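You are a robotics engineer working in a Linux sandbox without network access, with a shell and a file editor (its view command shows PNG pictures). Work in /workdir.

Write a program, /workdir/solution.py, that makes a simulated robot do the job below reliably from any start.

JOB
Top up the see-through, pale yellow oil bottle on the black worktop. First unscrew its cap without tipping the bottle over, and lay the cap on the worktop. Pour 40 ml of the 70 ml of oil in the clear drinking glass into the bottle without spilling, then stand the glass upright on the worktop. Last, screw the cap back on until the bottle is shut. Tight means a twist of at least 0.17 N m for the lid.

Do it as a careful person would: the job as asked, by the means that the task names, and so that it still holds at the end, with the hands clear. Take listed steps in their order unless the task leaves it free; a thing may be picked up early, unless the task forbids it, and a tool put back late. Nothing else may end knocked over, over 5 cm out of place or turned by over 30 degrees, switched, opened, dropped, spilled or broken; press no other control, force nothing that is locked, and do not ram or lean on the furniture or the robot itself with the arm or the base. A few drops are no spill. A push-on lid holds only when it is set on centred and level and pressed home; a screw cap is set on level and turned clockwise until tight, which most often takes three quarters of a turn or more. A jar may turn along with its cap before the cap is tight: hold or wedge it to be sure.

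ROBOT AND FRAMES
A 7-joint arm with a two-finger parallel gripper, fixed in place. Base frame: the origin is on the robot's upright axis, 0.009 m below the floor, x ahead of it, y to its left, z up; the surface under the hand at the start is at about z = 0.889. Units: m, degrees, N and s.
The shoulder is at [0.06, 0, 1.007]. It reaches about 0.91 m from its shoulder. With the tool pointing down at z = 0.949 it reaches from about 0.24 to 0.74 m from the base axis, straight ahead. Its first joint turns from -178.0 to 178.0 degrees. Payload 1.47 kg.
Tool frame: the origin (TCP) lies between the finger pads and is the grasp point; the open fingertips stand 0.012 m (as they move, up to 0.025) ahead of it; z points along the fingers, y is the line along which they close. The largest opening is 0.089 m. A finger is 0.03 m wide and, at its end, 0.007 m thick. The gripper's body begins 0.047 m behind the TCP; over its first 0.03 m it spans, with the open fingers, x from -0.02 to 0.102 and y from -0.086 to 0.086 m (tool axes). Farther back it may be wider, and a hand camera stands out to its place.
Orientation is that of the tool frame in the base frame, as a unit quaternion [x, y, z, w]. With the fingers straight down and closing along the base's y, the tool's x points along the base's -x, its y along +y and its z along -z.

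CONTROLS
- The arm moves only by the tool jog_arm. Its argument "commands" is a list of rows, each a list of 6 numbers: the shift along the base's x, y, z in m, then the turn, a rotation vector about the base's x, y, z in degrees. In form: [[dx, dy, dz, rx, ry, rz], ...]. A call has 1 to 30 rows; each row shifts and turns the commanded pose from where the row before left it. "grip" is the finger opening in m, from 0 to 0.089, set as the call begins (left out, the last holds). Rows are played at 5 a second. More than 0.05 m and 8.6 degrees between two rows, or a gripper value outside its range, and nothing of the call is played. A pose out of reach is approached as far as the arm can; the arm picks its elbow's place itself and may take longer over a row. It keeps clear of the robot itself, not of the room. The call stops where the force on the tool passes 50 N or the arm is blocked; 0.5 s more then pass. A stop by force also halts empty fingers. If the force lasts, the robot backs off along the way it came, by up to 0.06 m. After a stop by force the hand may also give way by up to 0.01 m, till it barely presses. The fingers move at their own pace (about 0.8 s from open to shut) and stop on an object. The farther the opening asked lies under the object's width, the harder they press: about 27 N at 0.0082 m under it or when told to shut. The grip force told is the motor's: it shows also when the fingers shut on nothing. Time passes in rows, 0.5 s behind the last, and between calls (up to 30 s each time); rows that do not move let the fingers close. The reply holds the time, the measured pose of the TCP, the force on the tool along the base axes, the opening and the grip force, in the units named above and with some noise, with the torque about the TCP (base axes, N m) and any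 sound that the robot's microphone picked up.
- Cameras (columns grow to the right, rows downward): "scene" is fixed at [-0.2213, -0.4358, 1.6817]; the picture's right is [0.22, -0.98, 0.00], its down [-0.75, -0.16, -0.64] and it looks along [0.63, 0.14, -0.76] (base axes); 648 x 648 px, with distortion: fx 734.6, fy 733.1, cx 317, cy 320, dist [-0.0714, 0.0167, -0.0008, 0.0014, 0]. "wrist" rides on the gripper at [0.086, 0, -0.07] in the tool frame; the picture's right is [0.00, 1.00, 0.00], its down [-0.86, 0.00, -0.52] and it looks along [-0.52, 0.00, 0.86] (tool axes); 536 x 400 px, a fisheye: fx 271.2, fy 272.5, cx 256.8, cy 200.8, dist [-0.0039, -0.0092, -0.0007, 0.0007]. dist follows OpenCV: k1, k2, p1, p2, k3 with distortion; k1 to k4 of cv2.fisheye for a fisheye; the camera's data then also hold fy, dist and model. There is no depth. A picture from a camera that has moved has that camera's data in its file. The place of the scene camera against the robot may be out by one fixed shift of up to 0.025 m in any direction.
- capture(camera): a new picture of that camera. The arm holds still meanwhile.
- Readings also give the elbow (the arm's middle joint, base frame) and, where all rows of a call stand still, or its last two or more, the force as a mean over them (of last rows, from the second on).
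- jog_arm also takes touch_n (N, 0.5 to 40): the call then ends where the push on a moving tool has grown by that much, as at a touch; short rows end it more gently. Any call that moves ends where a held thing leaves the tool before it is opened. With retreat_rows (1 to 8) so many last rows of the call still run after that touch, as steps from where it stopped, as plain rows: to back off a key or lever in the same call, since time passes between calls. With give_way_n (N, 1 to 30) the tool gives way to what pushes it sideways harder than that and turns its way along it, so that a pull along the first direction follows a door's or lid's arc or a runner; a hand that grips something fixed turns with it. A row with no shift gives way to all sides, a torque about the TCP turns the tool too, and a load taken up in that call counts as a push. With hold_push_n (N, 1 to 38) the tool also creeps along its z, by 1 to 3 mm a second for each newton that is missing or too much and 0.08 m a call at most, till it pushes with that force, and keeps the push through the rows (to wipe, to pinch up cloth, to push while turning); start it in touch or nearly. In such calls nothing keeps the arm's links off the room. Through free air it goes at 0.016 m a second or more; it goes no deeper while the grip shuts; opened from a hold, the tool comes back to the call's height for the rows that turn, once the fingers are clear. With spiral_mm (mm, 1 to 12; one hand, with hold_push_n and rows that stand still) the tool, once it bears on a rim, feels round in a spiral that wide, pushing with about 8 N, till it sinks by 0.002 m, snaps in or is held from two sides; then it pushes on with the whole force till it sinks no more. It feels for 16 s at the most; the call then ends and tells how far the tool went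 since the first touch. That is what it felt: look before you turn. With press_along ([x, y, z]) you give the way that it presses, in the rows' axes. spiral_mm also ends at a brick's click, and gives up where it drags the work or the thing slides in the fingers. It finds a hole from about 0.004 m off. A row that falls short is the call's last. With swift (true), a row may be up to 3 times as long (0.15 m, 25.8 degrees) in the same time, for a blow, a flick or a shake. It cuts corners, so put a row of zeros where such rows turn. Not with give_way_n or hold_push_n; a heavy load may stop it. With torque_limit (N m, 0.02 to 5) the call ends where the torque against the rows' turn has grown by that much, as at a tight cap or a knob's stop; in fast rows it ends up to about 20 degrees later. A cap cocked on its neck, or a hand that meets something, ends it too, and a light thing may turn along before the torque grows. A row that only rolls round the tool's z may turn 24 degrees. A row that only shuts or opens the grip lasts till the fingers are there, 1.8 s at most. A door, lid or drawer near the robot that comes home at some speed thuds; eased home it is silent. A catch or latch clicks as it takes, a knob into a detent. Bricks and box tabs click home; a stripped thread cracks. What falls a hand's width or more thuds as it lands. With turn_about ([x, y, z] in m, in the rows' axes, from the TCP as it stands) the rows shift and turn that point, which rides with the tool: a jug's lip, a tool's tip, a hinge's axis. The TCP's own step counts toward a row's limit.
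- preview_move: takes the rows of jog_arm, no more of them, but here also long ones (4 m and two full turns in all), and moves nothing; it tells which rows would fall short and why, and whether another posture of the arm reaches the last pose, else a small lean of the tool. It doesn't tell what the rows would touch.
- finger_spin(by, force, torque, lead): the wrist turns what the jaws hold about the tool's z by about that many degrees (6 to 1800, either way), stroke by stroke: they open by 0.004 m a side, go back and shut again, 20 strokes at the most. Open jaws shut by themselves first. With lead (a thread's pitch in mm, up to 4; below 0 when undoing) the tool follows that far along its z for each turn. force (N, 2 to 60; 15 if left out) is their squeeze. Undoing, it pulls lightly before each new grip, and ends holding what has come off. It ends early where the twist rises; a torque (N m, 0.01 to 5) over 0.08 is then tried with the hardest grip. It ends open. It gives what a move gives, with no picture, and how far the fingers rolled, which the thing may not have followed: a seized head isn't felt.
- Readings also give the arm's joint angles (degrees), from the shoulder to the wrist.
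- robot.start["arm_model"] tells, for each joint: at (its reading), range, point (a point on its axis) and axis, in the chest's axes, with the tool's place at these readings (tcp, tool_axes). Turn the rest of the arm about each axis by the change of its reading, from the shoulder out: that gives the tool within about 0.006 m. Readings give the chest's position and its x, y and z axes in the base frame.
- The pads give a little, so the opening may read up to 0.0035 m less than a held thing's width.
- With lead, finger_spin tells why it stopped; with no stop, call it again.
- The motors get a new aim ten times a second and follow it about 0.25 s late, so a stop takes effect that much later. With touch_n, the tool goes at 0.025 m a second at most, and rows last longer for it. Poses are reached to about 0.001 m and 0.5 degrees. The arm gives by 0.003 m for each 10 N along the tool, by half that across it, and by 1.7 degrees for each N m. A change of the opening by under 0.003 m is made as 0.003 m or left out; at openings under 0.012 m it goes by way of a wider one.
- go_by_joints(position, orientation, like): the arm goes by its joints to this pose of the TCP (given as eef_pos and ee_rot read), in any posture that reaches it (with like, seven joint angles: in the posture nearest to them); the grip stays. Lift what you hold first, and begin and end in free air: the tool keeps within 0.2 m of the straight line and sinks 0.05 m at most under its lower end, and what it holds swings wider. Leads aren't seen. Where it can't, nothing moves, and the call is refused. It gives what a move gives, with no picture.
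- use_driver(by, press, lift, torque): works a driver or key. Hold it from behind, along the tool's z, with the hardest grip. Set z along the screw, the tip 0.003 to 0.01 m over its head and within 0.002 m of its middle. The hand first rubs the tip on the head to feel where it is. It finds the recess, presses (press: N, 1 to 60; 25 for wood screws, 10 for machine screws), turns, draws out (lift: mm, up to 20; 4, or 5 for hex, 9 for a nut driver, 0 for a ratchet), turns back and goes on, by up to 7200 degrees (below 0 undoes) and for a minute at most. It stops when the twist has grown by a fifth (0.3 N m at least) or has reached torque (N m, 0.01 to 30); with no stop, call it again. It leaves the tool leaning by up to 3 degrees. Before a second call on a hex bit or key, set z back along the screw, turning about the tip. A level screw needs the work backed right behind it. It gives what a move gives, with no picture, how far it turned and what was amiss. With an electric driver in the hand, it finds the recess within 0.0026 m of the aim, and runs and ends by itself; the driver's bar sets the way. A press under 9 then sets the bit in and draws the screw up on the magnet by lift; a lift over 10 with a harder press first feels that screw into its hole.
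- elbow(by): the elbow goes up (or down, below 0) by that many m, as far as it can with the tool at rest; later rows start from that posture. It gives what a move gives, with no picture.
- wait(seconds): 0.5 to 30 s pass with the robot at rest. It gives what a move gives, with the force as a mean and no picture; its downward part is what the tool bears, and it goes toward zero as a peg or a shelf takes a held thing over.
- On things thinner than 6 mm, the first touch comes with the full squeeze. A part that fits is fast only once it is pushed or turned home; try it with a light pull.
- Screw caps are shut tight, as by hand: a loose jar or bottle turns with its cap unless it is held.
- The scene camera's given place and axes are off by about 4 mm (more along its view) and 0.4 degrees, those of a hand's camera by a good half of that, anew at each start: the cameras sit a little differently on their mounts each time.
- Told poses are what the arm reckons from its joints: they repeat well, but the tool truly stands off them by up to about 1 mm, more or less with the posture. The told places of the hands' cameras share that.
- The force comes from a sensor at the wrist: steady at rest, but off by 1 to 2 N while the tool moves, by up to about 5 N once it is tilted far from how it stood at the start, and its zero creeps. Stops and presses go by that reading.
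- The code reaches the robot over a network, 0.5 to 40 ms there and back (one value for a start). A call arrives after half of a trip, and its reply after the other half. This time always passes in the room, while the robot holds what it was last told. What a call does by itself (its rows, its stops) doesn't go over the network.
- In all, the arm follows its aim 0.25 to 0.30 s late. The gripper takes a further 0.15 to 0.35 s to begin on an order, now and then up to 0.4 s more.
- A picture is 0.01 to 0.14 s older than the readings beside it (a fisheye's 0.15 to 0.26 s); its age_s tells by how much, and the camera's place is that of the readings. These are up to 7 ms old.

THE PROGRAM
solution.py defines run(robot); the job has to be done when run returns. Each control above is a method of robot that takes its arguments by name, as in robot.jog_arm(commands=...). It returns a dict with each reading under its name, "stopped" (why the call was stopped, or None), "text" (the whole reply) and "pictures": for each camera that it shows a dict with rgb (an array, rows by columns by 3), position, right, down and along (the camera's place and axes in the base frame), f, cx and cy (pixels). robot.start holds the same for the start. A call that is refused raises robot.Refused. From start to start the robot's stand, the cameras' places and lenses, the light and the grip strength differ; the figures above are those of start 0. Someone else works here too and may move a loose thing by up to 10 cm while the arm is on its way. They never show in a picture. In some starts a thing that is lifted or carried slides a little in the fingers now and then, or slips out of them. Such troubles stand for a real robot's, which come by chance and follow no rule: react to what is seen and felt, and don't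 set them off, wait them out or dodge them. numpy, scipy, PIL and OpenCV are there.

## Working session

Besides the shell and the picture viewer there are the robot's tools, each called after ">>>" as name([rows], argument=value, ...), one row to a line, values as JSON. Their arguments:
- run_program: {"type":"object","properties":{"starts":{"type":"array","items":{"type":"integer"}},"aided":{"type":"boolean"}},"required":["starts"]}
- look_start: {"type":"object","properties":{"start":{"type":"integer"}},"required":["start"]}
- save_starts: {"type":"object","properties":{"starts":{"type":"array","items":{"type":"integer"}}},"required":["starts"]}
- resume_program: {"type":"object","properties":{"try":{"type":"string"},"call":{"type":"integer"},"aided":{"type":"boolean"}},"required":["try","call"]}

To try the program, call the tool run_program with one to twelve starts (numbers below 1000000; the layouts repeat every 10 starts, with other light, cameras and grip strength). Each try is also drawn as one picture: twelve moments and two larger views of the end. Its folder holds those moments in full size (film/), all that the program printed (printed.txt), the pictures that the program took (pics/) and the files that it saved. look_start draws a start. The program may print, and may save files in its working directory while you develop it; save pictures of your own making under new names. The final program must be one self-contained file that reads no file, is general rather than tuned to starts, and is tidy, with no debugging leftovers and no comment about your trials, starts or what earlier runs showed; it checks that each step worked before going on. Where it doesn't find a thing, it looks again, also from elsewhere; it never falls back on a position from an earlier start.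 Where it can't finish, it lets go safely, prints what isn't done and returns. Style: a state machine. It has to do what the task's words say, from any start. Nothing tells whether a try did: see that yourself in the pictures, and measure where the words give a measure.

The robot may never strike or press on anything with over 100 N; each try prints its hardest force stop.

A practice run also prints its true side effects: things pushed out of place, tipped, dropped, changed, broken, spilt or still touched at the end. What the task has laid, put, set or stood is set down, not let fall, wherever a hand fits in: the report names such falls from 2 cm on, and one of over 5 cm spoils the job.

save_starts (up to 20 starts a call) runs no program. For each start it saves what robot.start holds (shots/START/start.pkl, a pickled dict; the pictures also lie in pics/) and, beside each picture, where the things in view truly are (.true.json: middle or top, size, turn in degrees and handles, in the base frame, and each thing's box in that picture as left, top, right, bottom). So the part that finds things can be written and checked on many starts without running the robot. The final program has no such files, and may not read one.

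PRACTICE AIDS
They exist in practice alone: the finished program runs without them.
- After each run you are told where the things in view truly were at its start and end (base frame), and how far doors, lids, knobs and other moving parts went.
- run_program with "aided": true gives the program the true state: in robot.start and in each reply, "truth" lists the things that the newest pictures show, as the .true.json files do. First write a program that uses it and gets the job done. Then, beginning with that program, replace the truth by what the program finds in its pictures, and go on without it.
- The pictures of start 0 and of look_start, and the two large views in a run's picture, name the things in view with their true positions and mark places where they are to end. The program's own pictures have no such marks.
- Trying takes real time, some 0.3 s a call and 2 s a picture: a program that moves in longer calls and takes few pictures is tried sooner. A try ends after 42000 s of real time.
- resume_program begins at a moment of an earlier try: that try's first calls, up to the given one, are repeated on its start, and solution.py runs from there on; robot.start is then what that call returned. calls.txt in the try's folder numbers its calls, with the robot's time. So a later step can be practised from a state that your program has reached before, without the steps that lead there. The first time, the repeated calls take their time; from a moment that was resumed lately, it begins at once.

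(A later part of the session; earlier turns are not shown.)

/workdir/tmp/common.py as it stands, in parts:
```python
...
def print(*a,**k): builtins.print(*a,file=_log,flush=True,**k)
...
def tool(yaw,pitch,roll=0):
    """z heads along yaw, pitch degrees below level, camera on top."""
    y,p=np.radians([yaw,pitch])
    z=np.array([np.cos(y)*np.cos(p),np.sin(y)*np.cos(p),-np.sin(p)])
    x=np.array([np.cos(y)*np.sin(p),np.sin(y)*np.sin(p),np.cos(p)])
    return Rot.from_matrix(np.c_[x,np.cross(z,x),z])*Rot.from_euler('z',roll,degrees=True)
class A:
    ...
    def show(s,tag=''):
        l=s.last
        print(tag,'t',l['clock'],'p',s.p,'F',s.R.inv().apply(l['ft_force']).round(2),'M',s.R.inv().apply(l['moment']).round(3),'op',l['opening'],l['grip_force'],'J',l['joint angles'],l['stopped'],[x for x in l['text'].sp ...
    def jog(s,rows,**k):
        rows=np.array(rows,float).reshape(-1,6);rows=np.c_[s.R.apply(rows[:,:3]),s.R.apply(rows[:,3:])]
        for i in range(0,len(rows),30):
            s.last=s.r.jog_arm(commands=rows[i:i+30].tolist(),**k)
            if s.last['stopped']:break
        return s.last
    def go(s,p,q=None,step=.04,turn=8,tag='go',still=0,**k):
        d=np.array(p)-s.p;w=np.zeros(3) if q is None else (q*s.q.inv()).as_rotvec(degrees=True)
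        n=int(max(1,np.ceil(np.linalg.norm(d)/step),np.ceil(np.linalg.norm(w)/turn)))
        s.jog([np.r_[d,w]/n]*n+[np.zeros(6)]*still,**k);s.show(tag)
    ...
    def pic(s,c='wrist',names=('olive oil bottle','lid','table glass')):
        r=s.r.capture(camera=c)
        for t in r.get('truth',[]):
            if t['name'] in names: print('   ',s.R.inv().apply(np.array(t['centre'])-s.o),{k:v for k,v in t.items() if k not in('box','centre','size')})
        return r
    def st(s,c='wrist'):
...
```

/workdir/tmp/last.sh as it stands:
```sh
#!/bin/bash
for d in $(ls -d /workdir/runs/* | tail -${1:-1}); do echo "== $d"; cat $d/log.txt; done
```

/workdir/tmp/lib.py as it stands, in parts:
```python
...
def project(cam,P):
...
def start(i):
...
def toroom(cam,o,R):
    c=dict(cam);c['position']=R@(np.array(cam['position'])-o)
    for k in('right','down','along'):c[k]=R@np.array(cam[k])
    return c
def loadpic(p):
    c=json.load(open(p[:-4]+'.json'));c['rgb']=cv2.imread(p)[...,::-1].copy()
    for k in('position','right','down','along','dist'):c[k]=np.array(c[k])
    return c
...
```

View /workdir/tmp/a.png

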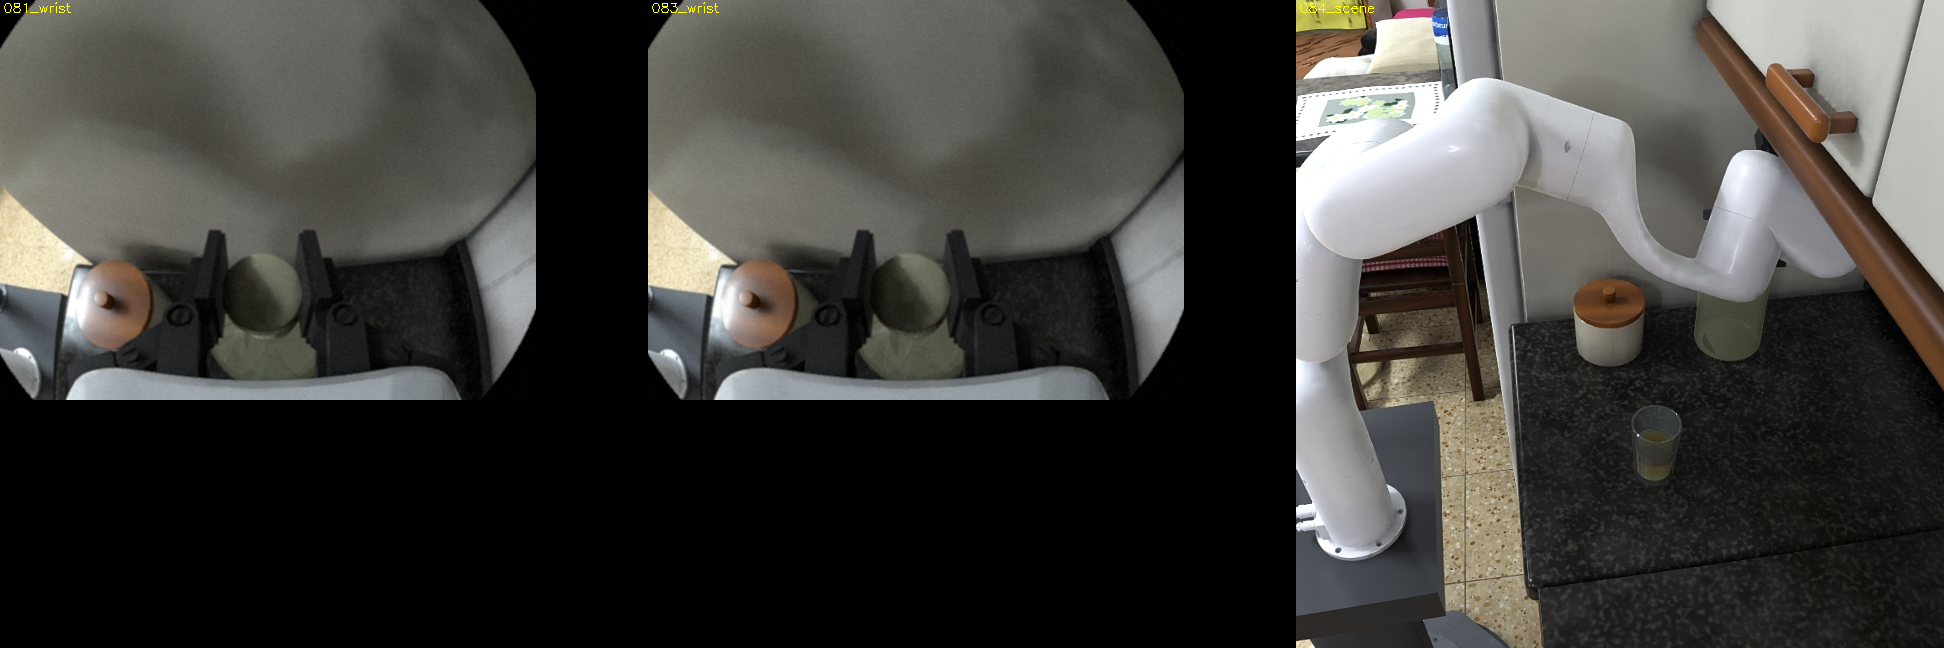

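```bash
cd /workdir; tail -9 runs/009_start1/calls.txt
cat > tmp/e5.py <<'E'
def run(robot):
    a=A(robot,[0.627, 0.128, 0.87],-3)
    a.show()
    a.jog([[0,0,.003,0,0,0]]*10);a.show()
    a.go(a.p-[0,0,.001],tool(45,25));a.st()
    a.jog([[0,0,.003,0,0,0]]*10);a.show()
    a.pic('scene',());a.pic(names=())
    a.go([-.04,-.04,.25],tool(45,25));a.pic();a.pic('scene',())
    a.go([-.05,-.05,.19],tool(45,0));a.pic();a.pic('scene',())
E
cat tmp/common.py tmp/e5.py > solution.py
```

```text
61 93.4 s jog_arm
62 95.2 s jog_arm
63 95.2 s capture
64 96.4 s jog_arm
65 96.4 s capture
66 96.5 s capture
67 97.3 s jog_arm
68 97.4 s capture
69 97.4 s capture
```

>>> resume_program(try="runs/009_start1", call=63, aided=true)

```text
start 1: the program ran to its end; ended at 105 s after 12 calls; force stops 0; side effects: oil cruet/cap is still touched; picture: runs/010_start1/film.png
truly, at the start (base frame, m): olive oil bottle middle [0.627, 0.128, 0.979], turned -3.0 degrees; table glass middle [0.455, -0.088, 0.915], turned -3.0 degrees; end worktop top [0.518, -0.09, 0.87], turned -93.0 degrees; souvenir magnet middle [0.275, 0.348, 1.267], turned -93.0 degrees; lid middle [0.627, 0.128, 1.084], turned -3.0 degrees; calendar magnet middle [0.275, 0.355, 1.173], turned -93.0 degrees; wooden lid middle [0.448, 0.157, 0.959], turned -3.0 degrees
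truly, at the end (base frame, m): olive oil bottle middle [0.625, 0.128, 0.979], turned 49.0 degrees; table glass middle [0.455, -0.088, 0.915], turned -3.0 degrees; end worktop top [0.518, -0.09, 0.87], turned -93.0 degrees; lid middle [0.577, 0.083, 1.054], turned -48.0 degrees; wooden lid middle [0.448, 0.157, 0.959], turned -3.0 degrees; calendar magnet middle [0.275, 0.355, 1.173], turned -93.0 degrees
truly, parts that move: kitchen top drawer slides from 0 (shut) to 405 (open) mm: 0 at the start, 0 to 0 on the way, 0 at the end
```

```bash
cd /workdir; tmp/last.sh; D=$(ls -d runs/*|tail -1); python3 - <<E
import cv2,glob,numpy as np
L=[cv2.resize(cv2.imread(f)[y:y+200,170:350],None,fx=3,fy=3,interpolation=cv2.INTER_CUBIC) for f,y in zip(sorted(glob.glob('$D/pics/*wrist.png'))[-3:],(190,150,110))]
cv2.imwrite('tmp/a.png',np.hstack(L))
E
```

```text
== /workdir/runs/010_start1
 t 95.2 p [-0.003  -0.0028  0.2303] F [-0.36  1.18  0.4 ] M [-0.109 -0.026 -0.05 ] op 0.0331 27.9 J [8.7, 19.2, -22.9, 91.1, 70.3, 93.0, -112.1] None ['taken']
 t 97.2 p [-0.0041 -0.0021  0.2355] F [-0.15  0.99  0.6 ] M [-0.149 -0.018 -0.01 ] op 0.0331 27.6 J [8.2, 19.4, -22.5, 90.1, 70.0, 93.9, -110.0] stopped in row 8: the arm was blocked (hand on something outside); the commanded pose is now the measured one ['the wrist leant on something, up to 50 N', 'hardest press of base, trunk or arm so far: 50 N', 'stops so far: 1', 'stopped in row 8: the arm was blocked (hand on something outside); the commanded pose is now the measured one']
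go t 99.2 p [-0.0043 -0.0025  0.234 ] F [ 0.52 -0.37  0.7 ] M [-0.045  0.098  0.09 ] op 0.0331 27.3 J [21.0, -8.3, -14.0, 124.7, 83.9, 30.2, -101.3] None ['hardest press of base, trunk or arm so far: 50 N', 'stops so far: 1']
F [ 0.5 -0.4  0.7] M [-0.05  0.1   0.09] [ -4.3  -2.5 234. ] 0.0331 27.3    oli [ -2.  -0. 109.] y49.0 t0 lid [ -4.  -1. 227.] y-48.0 t0
 t 101.8 p [-0.0039 -0.0023  0.2644] F [ 0.42 -0.38  0.4 ] M [-0.023  0.059  0.07 ] op 0.0331 28.2 J [20.4, -9.9, -13.3, 122.7, 77.5, 30.7, -94.2] None ['hardest press of base, trunk or arm so far: 50 N', 'stops so far: 1']
go t 103.0 p [-0.0403 -0.0398  0.2498] F [ 0.81 -0.26  0.9 ] M [-0.067  0.127  0.11 ] op 0.0331 27.8 J [18.1, -17.3, -15.5, 131.0, 75.8, 33.3, -96.4] None ['hardest press of base, trunk or arm so far: 50 N', 'stops so far: 1']
    [-0.002  -0.0001  0.109 ] {'name': 'olive oil bottle', 'yaw': 49.0, 'tilt': 0, 'foot_top_z': [0.87, 1.088]}
    [-0.1605 -0.2247  0.045 ] {'name': 'table glass', 'yaw': -3.0, 'tilt': 0, 'foot_top_z': [0.87, 0.96]}
    [-0.039  -0.0391  0.243 ] {'name': 'lid', 'yaw': -48.0, 'tilt': 0, 'foot_top_z': [1.105, 1.121]}
go t 104.5 p [-0.0498 -0.0508  0.1903] F [ 0.01 -0.2   0.9 ] M [-0.095  0.095  0.04 ] op 0.0331 27.9 J [19.2, -10.2, -27.6, 143.3, 118.1, 59.9, -143.9] None ['hardest press of base, trunk or arm so far: 50 N', 'stops so far: 1']
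    [-0.002  -0.0001  0.109 ] {'name': 'olive oil bottle', 'yaw': 49.0, 'tilt': 0, 'foot_top_z': [0.87, 1.088]}
    [-0.1605 -0.2247  0.045 ] {'name': 'table glass', 'yaw': -3.0, 'tilt': 0, 'foot_top_z': [0.87, 0.96]}
    [-0.0476 -0.0476  0.184 ] {'name': 'lid', 'yaw': -48.0, 'tilt': 25, 'foot_top_z': [1.04, 1.069]}
```

View /workdir/tmp/a.png

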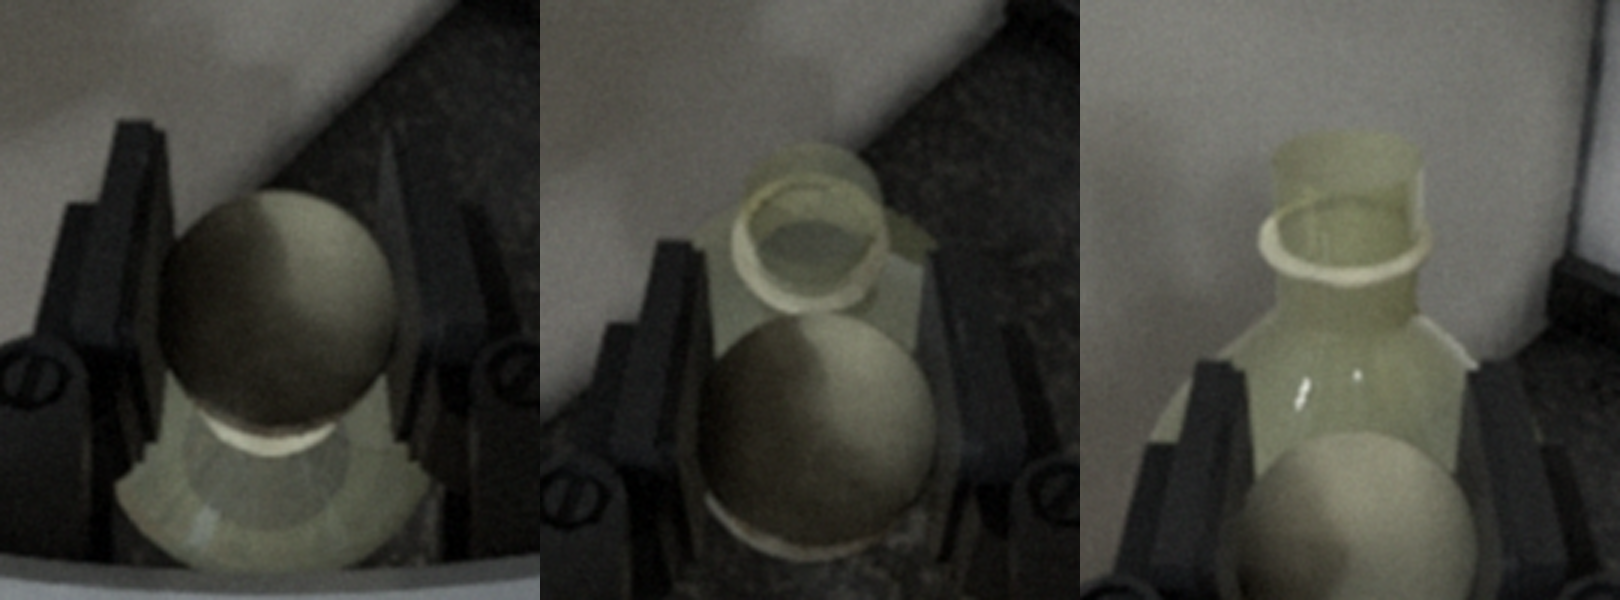

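```bash
cd /workdir
cd tmp; cat > m4.py <<'E'
from lib import *
from scipy.spatial.transform import Rotation as Rot
d,T,o,R=start(1);M=d['arm_model']
def fk(q):
    Q=np.eye(3);t=np.array(d['chest position']);P=[];A=[]
    for p,a,dq in zip(np.array(M['point']),np.array(M['axis']),np.radians(np.array(q)-M['at'])):
        P.append(Q@p+t);A.append(Q@a);r=Rot.from_rotvec(a/np.linalg.norm(a)*dq).as_matrix();t=t+Q@(p-r@p);Q=Q@r
    return (np.array(P)-o)@R.T,np.array(A)@R.T,R@(Q@M['tcp']+t-o),R@Q@np.array(M['tool_axes']).T
P,A,t,X=fk([8.2,19.4,-22.5,90.1,70,93.9,-110]);print(P.round(3),A.round(2),t,X.round(2))
def balls(q):
    P,A,t,X=fk(q);B=[]
    W=P[4]
    for s in(-.06,-.02,.02):B.append((W+s*A[5],.045))
    for s in(0,.05,.10):B.append((P[6]-s*A[6],.043))
    for s,k,r in((.06,-.07,.03),(.12,-.04,.03),(.2,0,.05),(.27,0,.05),(.34,0,.055)):B.append((W-s*A[4]+k*A[5],r))
    for s in(-.06,0,.06):B.append((P[3]+s*A[3],.055))
    return B,P,A
L=[]
for f,q in(('004_start1/pics/013',[46.8,-68.4,-22.3,174.8,39.9,-31.9,-57.4]),('004_start1/pics/023',[101.8,-42.2,-93.5,101.7,24.1,58.3,-87.8]),('009_start1/pics/084',[8.2,19.4,-22.5,90.1,70,93.9,-110])):
    c=toroom(loadpic(f'/workdir/runs/{f}_scene.png'),o,R);c['position']+=[.012,-.002,.0166];im=c['rgb'].copy()
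    B,P,A=balls(q)
    for p,r in B: cv2.circle(im,tuple(project(c,p).astype(int)),int(r*c['f']/((p-c['position'])@c['along'])),(255,0,0),1)
    for i in(3,5):cv2.arrowedLine(im,tuple(project(c,P[i]).astype(int)),tuple(project(c,P[i]+.05*A[i]).astype(int)),(0,160,0),2)
    L.append(im)
cv2.imwrite('a.png',np.hstack(L)[...,::-1])
E
python3 m4.py
```

```text
[[-0.559 -0.158  0.137]
 [-0.559 -0.158  0.137]
 [-0.464 -0.139  0.413]
 [-0.415 -0.15   0.397]
 [-0.072 -0.215  0.365]
 [-0.072 -0.215  0.365]
 [-0.002 -0.138  0.298]] [[ 0.    0.    1.  ]
 [-0.2   0.98  0.  ]
 [ 0.33  0.07  0.94]
 [ 0.17  0.98 -0.13]
 [ 0.93 -0.2  -0.31]
 [ 0.37  0.39  0.84]
 [-0.01  0.91 -0.42]] [-0.00395154 -0.00196721  0.23536471] [[ 0.03  1.   -0.01]
 [ 0.42  0.    0.91]
 [ 0.91 -0.03 -0.42]]
```

View /workdir/tmp/a.png

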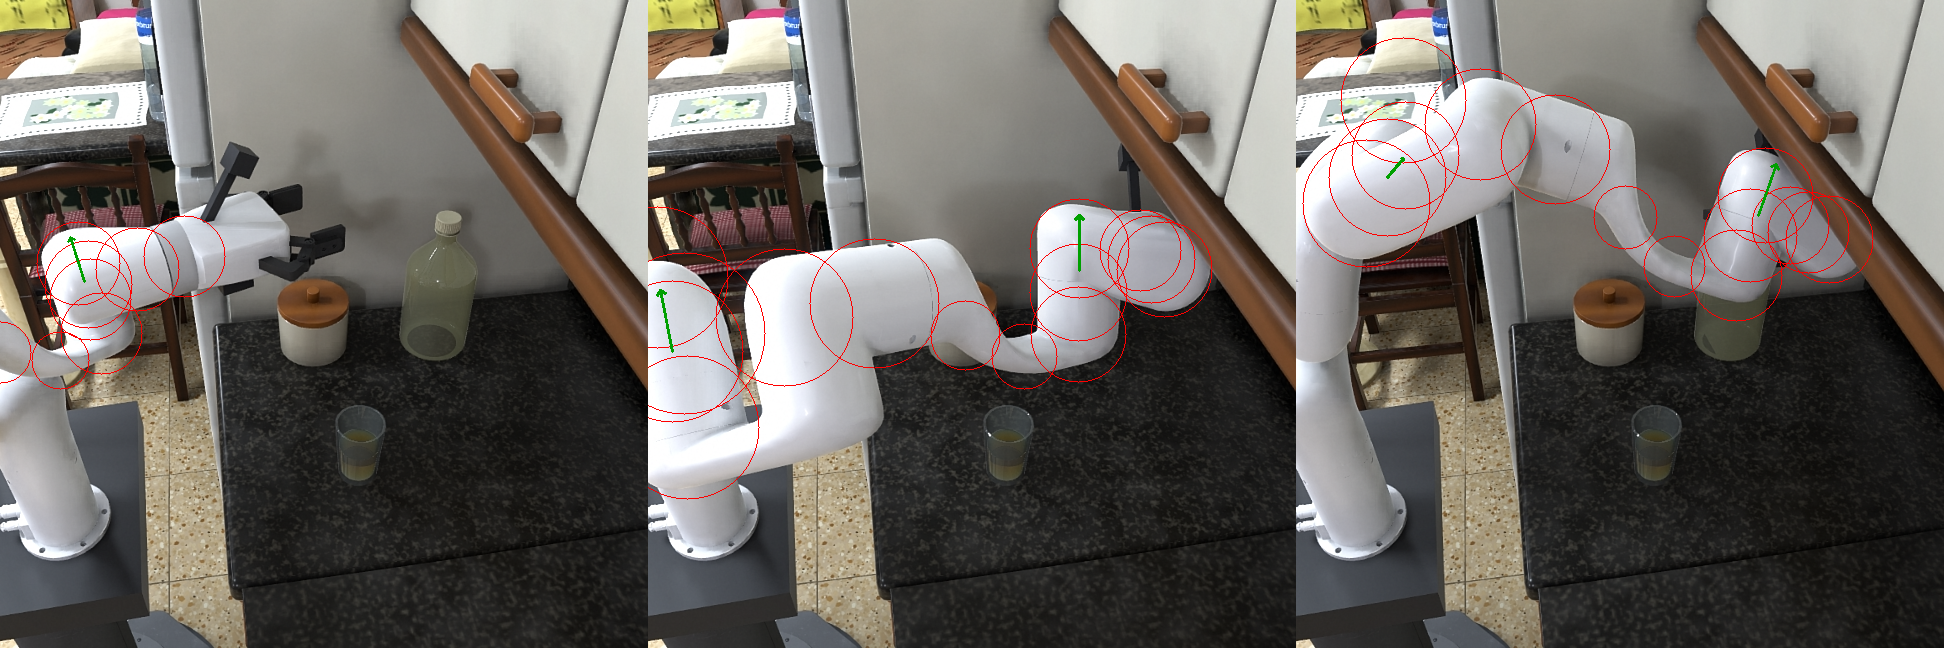

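```bash
cd /workdir
cat > tmp/e6.py <<'E'
def run(robot):
    a=A(robot,[0.627, 0.128, 0.87],-3);sh=a.show
    a.show=lambda t='':(sh(t) if a.last['stopped'] else None)
    a.go(a.p-[0,0,.001],tool(45,25));a.jog([[0,0,.003,0,0,0]]*10)
    a.go([-.03,-.12,.25],tool(60,25));a.go([0,-.12,.2],tool(85,25));a.go([0,-.12,.06],tool(85,25));sh()
    a.jog([[0,0,-.004,0,0,0]]*12,touch_n=3);sh('touch');a.jog([0,0,.001,0,0,0]);a.st()
    a.jog([0]*6,grip=.05);a.st()
    a.go([0,-.14,.18],grip=.085);a.pic(names=())
    P=15;g=np.array([-.1605,-.2247,.042])
    a.go(g+[-.015,-.08,.12],tool(80,P));a.pic(names=());a.go(g+[-.015,-.08,0],tool(80,P));a.pic(names=());sh()
    a.go(g+[-.007,-.04,0],tool(80,P));a.pic(names=())
    a.go(g,tool(80,P),step=.015);a.pic(names=())
    def w(t):
        for i in range(3):a.last=robot.wait(seconds=10);print(t,a.last['mean force'])
    def weigh():
        a.go(g+[0,0,.01]);w('full');a.go(g,step=.003);a.jog([0]*6,grip=.075);a.go(g+[0,0,.01]);w('empty');a.go(g);a.jog([0]*6,grip=0)
    a.jog([0]*6,grip=0);sh('grip');weigh();weigh()
    q0=a.q;p0=a.p;T=a.pic()['truth'];T={t['name']:t for t in T}
    g0=a.R.inv().apply(np.array(T['table glass']['centre'])-a.o);b=a.R.inv().apply(np.array(T['olive oil bottle']['centre'])-a.o);b[2]=.218
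    ph0=np.radians(80-75);lip=q0.inv().apply(g0+[.029*np.cos(ph0),.029*np.sin(ph0),.045]-p0)
    ph=np.radians(55-75);d=np.array([np.cos(ph),np.sin(ph),0]);ax=np.cross([0,0,1],d)
    def pose(th,back,up):
        q=Rot.from_rotvec(ax*th,degrees=True)*Rot.from_euler('z',ph-ph0)*q0
        return b-d*back+[0,0,up]-q.apply(lip),q
    a.go(g+[0,0,.18],step=.02);a.go(*pose(0,.06,.05),step=.02,turn=4);a.pic()
    a.go(*pose(25,.03,.04),step=.01,turn=3);a.pic(names=())
    a.go(*pose(42,.006,.025),step=.005,turn=2);a.pic(names=());sh()
    a.go(*pose(46,.006,.012),step=.003,turn=1);a.pic();sh()
    for th in range(48,71,2):
        a.go(*pose(th,.006,.012),turn=.25);a.pic(names=());sh(th)
    a.pic('scene',())
    a.last=robot.wait(seconds=5);a.pic(names=())
    a.go(*pose(56,.006,.012),turn=2);a.go(*pose(42,.006,.025),turn=2);a.go(*pose(25,.03,.04),step=.01,turn=3);a.go(*pose(0,.06,.05),step=.02,turn=4)
    a.go(g+[0,0,.18],q0,step=.02,turn=4);a.go(g+[0,0,.01],step=.02);weigh();weigh()
    a.jog([0]*6,grip=.085);a.pic(names=());a.go(g+[-.007,-.04,0]);a.pic(names=());a.go(g+[-.015,-.08,0]);a.pic();a.go([-.3,-.3,.4],tool(45,60));a.pic('scene',())
E
cat tmp/common.py tmp/e6.py > solution.py
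```

```text
(no output)
```

>>> resume_program(try="runs/009_start1", call=63, aided=true)

```text
start 1: the program ran to its end; ended at 464 s after 120 calls; force stops 0; side effects: none; picture: runs/011_start1/film.png
truly, at the start (base frame, m): olive oil bottle middle [0.627, 0.128, 0.979], turned -3.0 degrees; table glass middle [0.455, -0.088, 0.915], turned -3.0 degrees; end worktop top [0.518, -0.09, 0.87], turned -93.0 degrees; souvenir magnet middle [0.275, 0.348, 1.267], turned -93.0 degrees; lid middle [0.627, 0.128, 1.084], turned -3.0 degrees; calendar magnet middle [0.275, 0.355, 1.173], turned -93.0 degrees; wooden lid middle [0.448, 0.157, 0.959], turned -3.0 degrees
truly, at the end (base frame, m): olive oil bottle middle [0.625, 0.128, 0.979], turned 49.0 degrees; table glass middle [0.455, -0.088, 0.915], turned -1.0 degrees; end worktop top [0.518, -0.09, 0.87], turned -93.0 degrees
```

```bash
cd /workdir; tmp/last.sh | cut -c1-190; D=$(ls -d runs/*|tail -1); python3 - <<E
import cv2,glob,numpy as np
F=sorted(glob.glob('$D/pics/*wrist.png'));print([f[-13:-10] for f in F])
L=[]
for f in F[-25:]:
    im=(255*(cv2.imread(f)[70:370,110:490]/255)**.7).astype(np.uint8);cv2.putText(im,f[-13:-10],(3,12),0,.45,(0,255,255),1);L.append(im)
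cv2.imwrite('tmp/a.png',np.vstack([np.hstack(L[i:i+5]) for i in range(0,25,5)]))
E
```

```text
== /workdir/runs/011_start1
 t 104.1 p [-0.0009 -0.1206  0.06  ] F [-0.16  1.09  0.6 ] M [-0.159 -0.018 -0.03 ] op 0.0331 27.4 J [1.6, 33.9, -29.4, 97.5, 73.7, 95.1, -134.1] None []
touch t 106.8 p [-0.0009 -0.1205  0.0245] F [-0.34  0.78  1.5 ] M [-0.121  0.024  0.   ] op 0.0331 28.2 J [1.9, 37.8, -29.7, 97.6, 75.4, 94.5, -137.5] stopped in row 11: the force on the too
F [0.1 0.8 0.5] M [-0.12  0.    0.  ] [  -1.1 -120.4   25.6] 0.0331 28.3    oli [ -2.  -1. 109.] y49.0 t0 lid [  -1. -119.   18.] y-8.0 t0
F [0.1 0.9 0.5] M [-0.13 -0.01 -0.01] [  -1.1 -120.4   25.6] 0.0499 0.0    oli [ -2.  -1. 109.] y49.0 t0 lid [  -1. -124.    8.] y-2.0 t0
 t 113.5 p [-0.1752 -0.3045  0.0409] F [-0.03  0.5   0.1 ] M [-0.059 -0.013 -0.02 ] op 0.0852 0.1 J [-21.8, 33.9, -36.3, 108.2, 59.9, 115.2, -155.7] None []
grip t 117.7 p [-0.1603 -0.224   0.0426] F [-0.35  0.98  1.2 ] M [-0.129 -0.017 -0.05 ] op 0.054 27.7 J [-11.8, 25.7, -35.6, 120.0, 64.0, 106.7, -153.3] None ['mean force: [0.1, 0.68, 0.57]'
full [-0.07, 0.82, -1.79]
full [-0.07, 0.81, -1.82]
full [-0.08, 0.84, -1.86]
empty [-0.02, 0.8, 0.32]
empty [-0.02, 0.83, 0.32]
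empty [0.03, 0.86, 0.31]
full [0.13, 1.1, -1.84]
full [0.14, 1.13, -1.81]
full [0.15, 1.15, -1.82]
empty [0.17, 0.92, 0.22]
empty [0.16, 0.91, 0.23]
empty [0.19, 0.92, 0.22]
    [-0.0019 -0.0011  0.109 ] {'name': 'olive oil bottle', 'yaw': 49.0, 'tilt': 0, 'foot_top_z': [0.87, 1.088]}
    [-0.1604 -0.2257  0.045 ] {'name': 'table glass', 'yaw': -2.0, 'tilt': 0, 'foot_top_z': [0.87, 0.96]}
    [-0.0005 -0.1242  0.008 ] {'name': 'lid', 'yaw': -2.0, 'tilt': 0, 'foot_top_z': [0.87, 0.886]}
    [-0.0019 -0.0011  0.109 ] {'name': 'olive oil bottle', 'yaw': 49.0, 'tilt': 0, 'foot_top_z': [0.87, 1.088]}
    [-0.0857  0.0296  0.223 ] {'name': 'table glass', 'yaw': -27.0, 'tilt': 0, 'foot_top_z': [1.047, 1.138]}
 t 268.6 p [-0.0574  0.0196  0.2265] F [ 0.37  0.52 -1.3 ] M [-0.173  0.051  0.02 ] op 0.054 27.6 J [6.5, -6.8, -9.4, 124.9, 78.8, 61.6, -68.0] None []
    [-0.0019 -0.0011  0.109 ] {'name': 'olive oil bottle', 'yaw': 49.0, 'tilt': 0, 'foot_top_z': [0.87, 1.088]}
    [-0.0571  0.02    0.22  ] {'name': 'table glass', 'yaw': -28.0, 'tilt': 46, 'foot_top_z': [1.036, 1.144]}
    [-0.0005 -0.1242  0.008 ] {'name': 'lid', 'yaw': -2.0, 'tilt': 0, 'foot_top_z': [0.87, 0.886]}
 t 270.4 p [-0.0592  0.0214  0.2177] F [ 0.46  0.73 -1.5 ] M [-0.152  0.042  0.03 ] op 0.054 27.3 J [6.3, -5.5, -9.7, 124.7, 78.9, 63.4, -65.5] None []
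48 t 272.8 p [-0.0577  0.0202  0.2193] F [ 0.37  0.62 -1.2 ] M [-0.183  0.05   0.02 ] op 0.054 27.8 J [6.1, -4.9, -10.0, 123.9, 78.5, 64.6, -63.3] None []
50 t 275.2 p [-0.0586  0.0207  0.2215] F [ 0.26  0.71 -1.4 ] M [-0.161  0.022  0.   ] op 0.054 27.7 J [6.0, -4.6, -10.1, 123.3, 78.1, 65.6, -61.0] None []
52 t 277.4 p [-0.06    0.0215  0.2226] F [ 0.16  0.71 -1.6 ] M [-0.131  0.023 -0.01 ] op 0.054 28.2 J [5.8, -4.2, -10.2, 122.5, 77.0, 66.9, -58.6] None []
54 t 279.8 p [-0.0589  0.0214  0.2255] F [ 0.06  0.7  -1.7 ] M [-0.121  0.014 -0.03 ] op 0.054 27.5 J [5.8, -4.2, -10.3, 122.4, 77.5, 67.2, -56.5] None []
56 t 282.0 p [-0.0594  0.0218  0.2277] F [ 0.06  0.8  -1.7 ] M [-0.12   0.004 -0.01 ] op 0.054 27.9 J [5.6, -3.6, -10.5, 121.3, 76.5, 68.6, -53.9] None []
58 t 284.2 p [-0.0593  0.0211  0.2282] F [ 0.16  0.71 -1.2 ] M [-0.192  0.04   0.01 ] op 0.054 27.6 J [5.4, -3.0, -10.8, 120.6, 76.3, 69.9, -52.3] None []
60 t 286.7 p [-0.0594  0.0207  0.231 ] F [ 0.15  1.01 -1.3 ] M [-0.191  0.02  -0.02 ] op 0.054 27.6 J [5.1, -2.5, -11.0, 120.0, 76.6, 71.4, -50.5] None []
62 t 288.9 p [-0.0595  0.0215  0.2327] F [ 0.56  0.83 -1.5 ] M [-0.162  0.032  0.04 ] op 0.054 27.1 J [5.1, -2.4, -11.0, 119.5, 76.1, 71.7, -48.3] None []
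64 t 291.3 p [-0.0591  0.022   0.2349] F [ 0.06  0.8  -1.7 ] M [-0.12   0.004 -0.01 ] op 0.054 27.9 J [5.0, -1.8, -11.2, 118.6, 75.8, 73.0, -45.7] None []
66 t 293.3 p [-0.0598  0.021   0.2369] F [ 0.16  0.71 -1.6 ] M [-0.11   0.004  0.   ] op 0.054 27.1 J [4.8, -1.6, -11.4, 118.3, 75.8, 74.0, -44.2] None []
68 t 295.7 p [-0.0585  0.0214  0.2385] F [ 0.34  1.12 -1.2 ] M [-0.181  0.021  0.03 ] op 0.054 27.5 J [4.7, -0.9, -11.4, 117.2, 75.3, 74.9, -41.8] None []
70 t 298.1 p [-0.0584  0.0213  0.2406] F [ 0.05  0.9  -1.3 ] M [-0.141  0.013 -0.01 ] op 0.054 27.5 J [4.5, -0.3, -11.7, 116.6, 75.8, 76.3, -40.2] None []
full [0.11, 0.85, -1.19]
full [0.12, 0.9, -1.18]
full [0.15, 0.94, -1.15]
empty [0.04, 1.24, 0.78]
empty [0.03, 1.28, 0.81]
empty [0.02, 1.29, 0.82]
full [-0.02, 1.17, -1.24]
full [-0.03, 1.19, -1.23]
full [-0.03, 1.17, -1.2]
empty [0.29, 1.31, 0.62]
empty [0.31, 1.34, 0.62]
empty [0.26, 1.38, 0.63]
    [-0.002  -0.0001  0.109 ] {'name': 'olive oil bottle', 'yaw': 49.0, 'tilt': 0, 'foot_top_z': [0.87, 1.088]}
    [-0.1605 -0.2247  0.045 ] {'name': 'table glass', 'yaw': -1.0, 'tilt': 0, 'foot_top_z': [0.87, 0.96]}
    [-0.0005 -0.1242  0.008 ] {'name': 'lid', 'yaw': -2.0, 'tilt': 0, 'foot_top_z': [0.87, 0.886]}
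['080', '090', '092', '094', '096', '099', '101', '103', '140', '143', '145', '147', '150', '152', '154', '156', '158', '160', '162', '165', '167', '169', '171', '173', '175', '178', '217', '219', '221']
```

View /workdir/tmp/a.png

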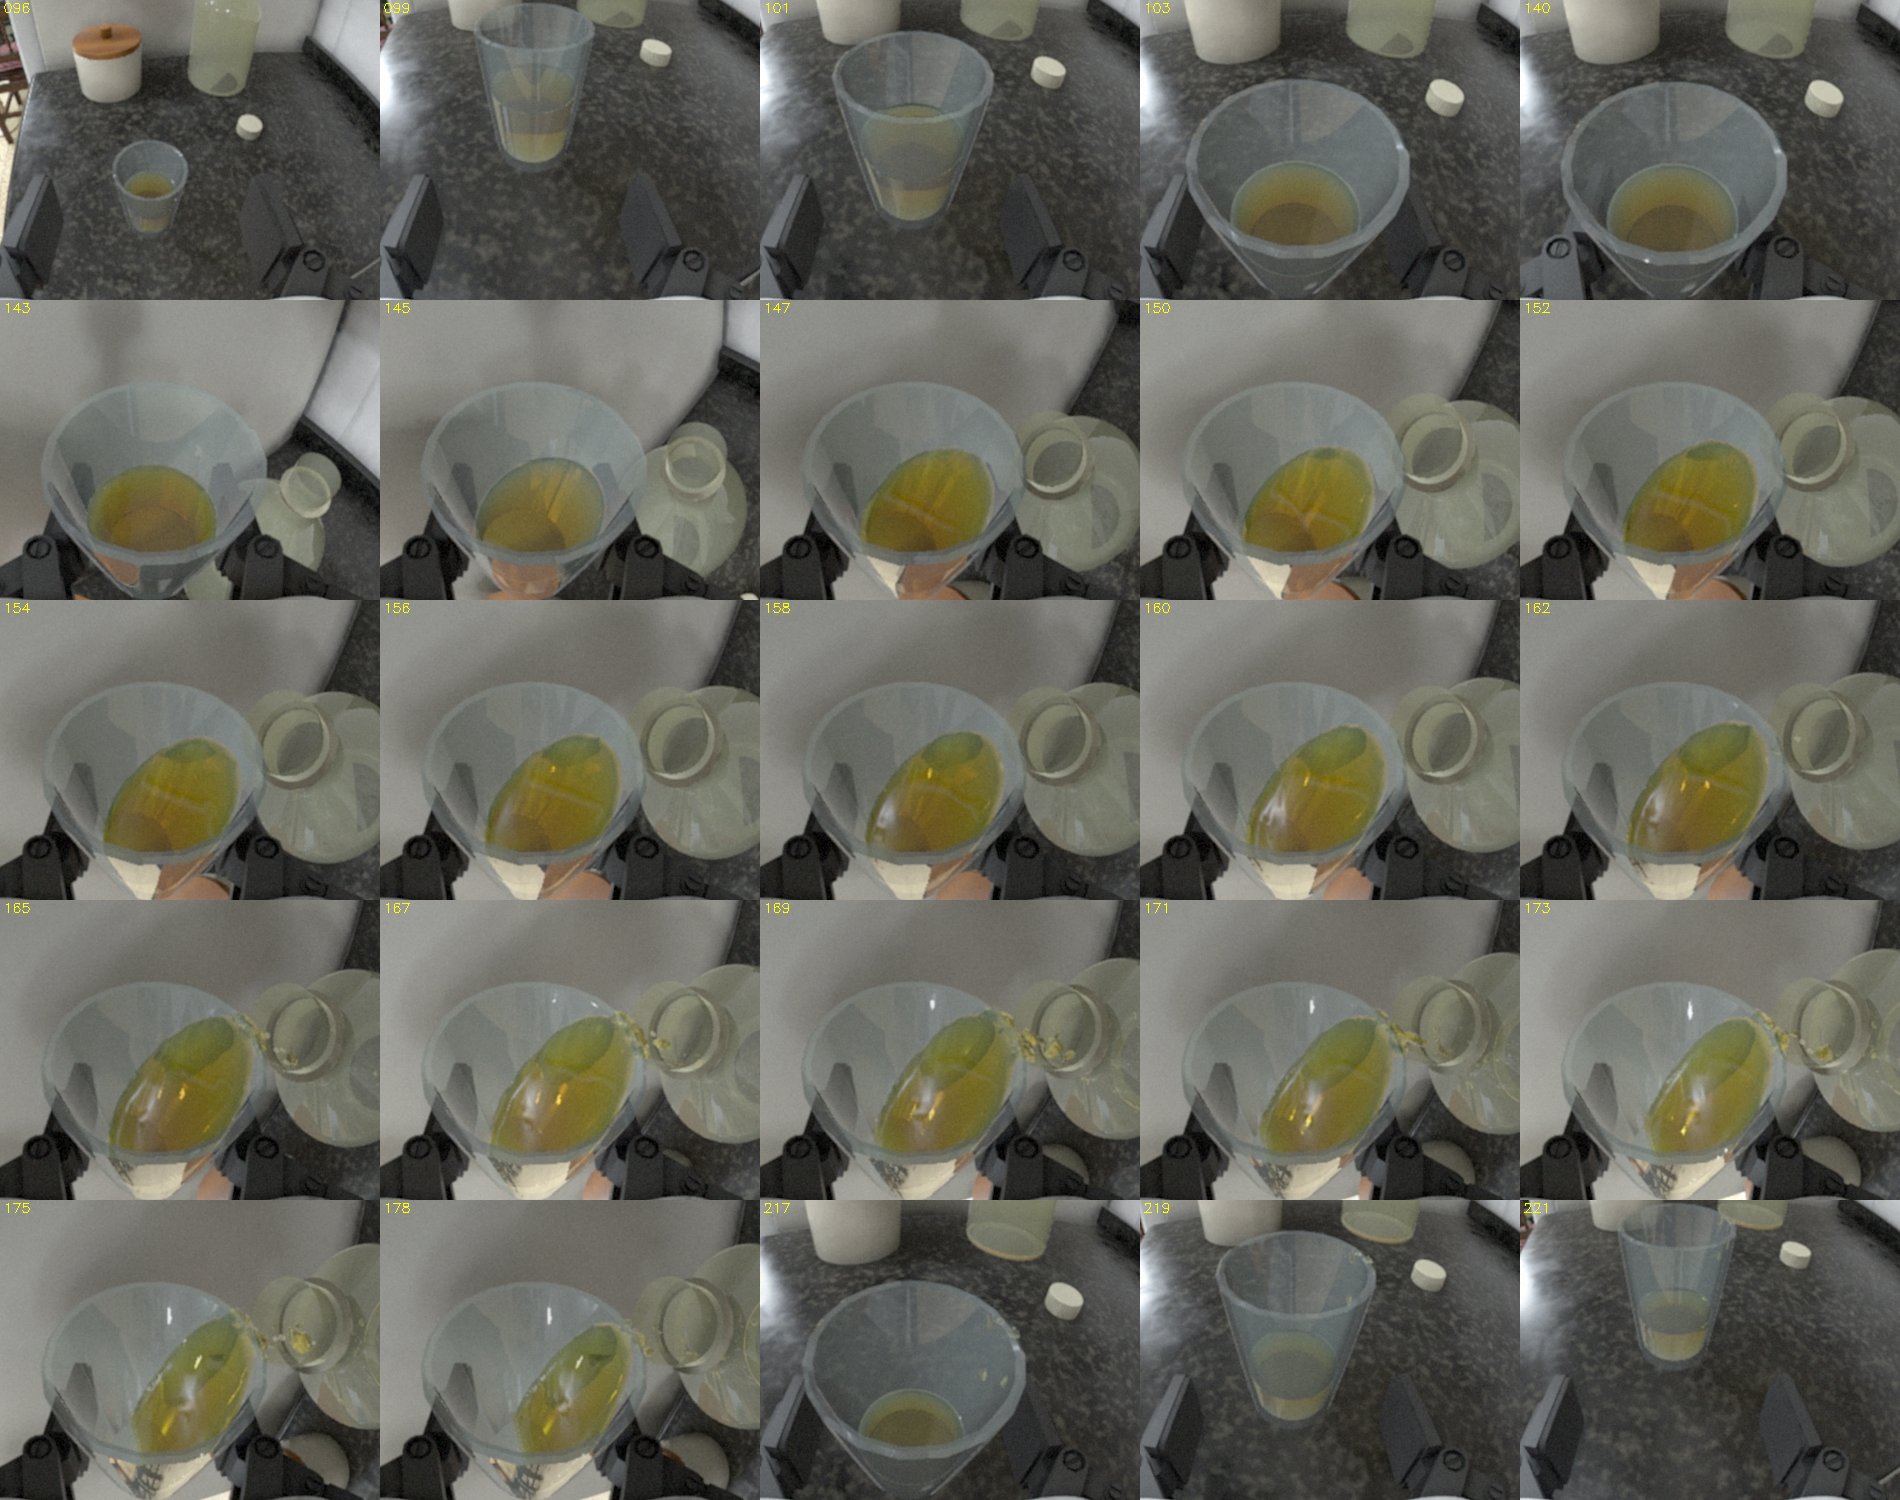

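```bash
cd /workdir
cd tmp; cat > m5.py <<'E'
from lib import *
d,T,o,R=start(1)
D='/workdir/runs/011_start1/pics/'
def side(c,ctr,w,z0,z1,res):
    dv=c['position']-ctr;dv[2]=0;dv/=np.linalg.norm(dv);s=np.cross([0,0,1],dv)
    a,b=np.meshgrid(np.arange(-w,w,res),np.arange(z1,z0,-res))
    q=project(c,ctr+a[...,None]*s+b[...,None]*np.array([0,0,1])).astype(np.float32)
    return cv2.remap(c['rgb'],q[...,0],q[...,1],cv2.INTER_CUBIC)
L=[]
for i,(y0,y1,x0,x1) in((99,(60,250,190,340)),(221,(60,250,190,340))):
    c=loadpic(D+f'{i:03d}_wrist.png');L.append(cv2.resize(np.clip(c['rgb'][y0:y1,x0:x1]*2.,0,255).astype(np.uint8),None,fx=4,fy=4,interpolation=cv2.INTER_CUBIC))
import glob
c=loadpic(sorted(glob.glob(D+'*scene.png'))[-2]);L.append(cv2.resize(np.clip(c['rgb'][150:340,370:520]*1.3,0,255).astype(np.uint8),None,fx=4,fy=4,interpolation=cv2.INTER_CUBIC))
cv2.imwrite('a.png',np.hstack(L)[...,::-1])
E
python3 m5.py
```

```text
(no output)
```

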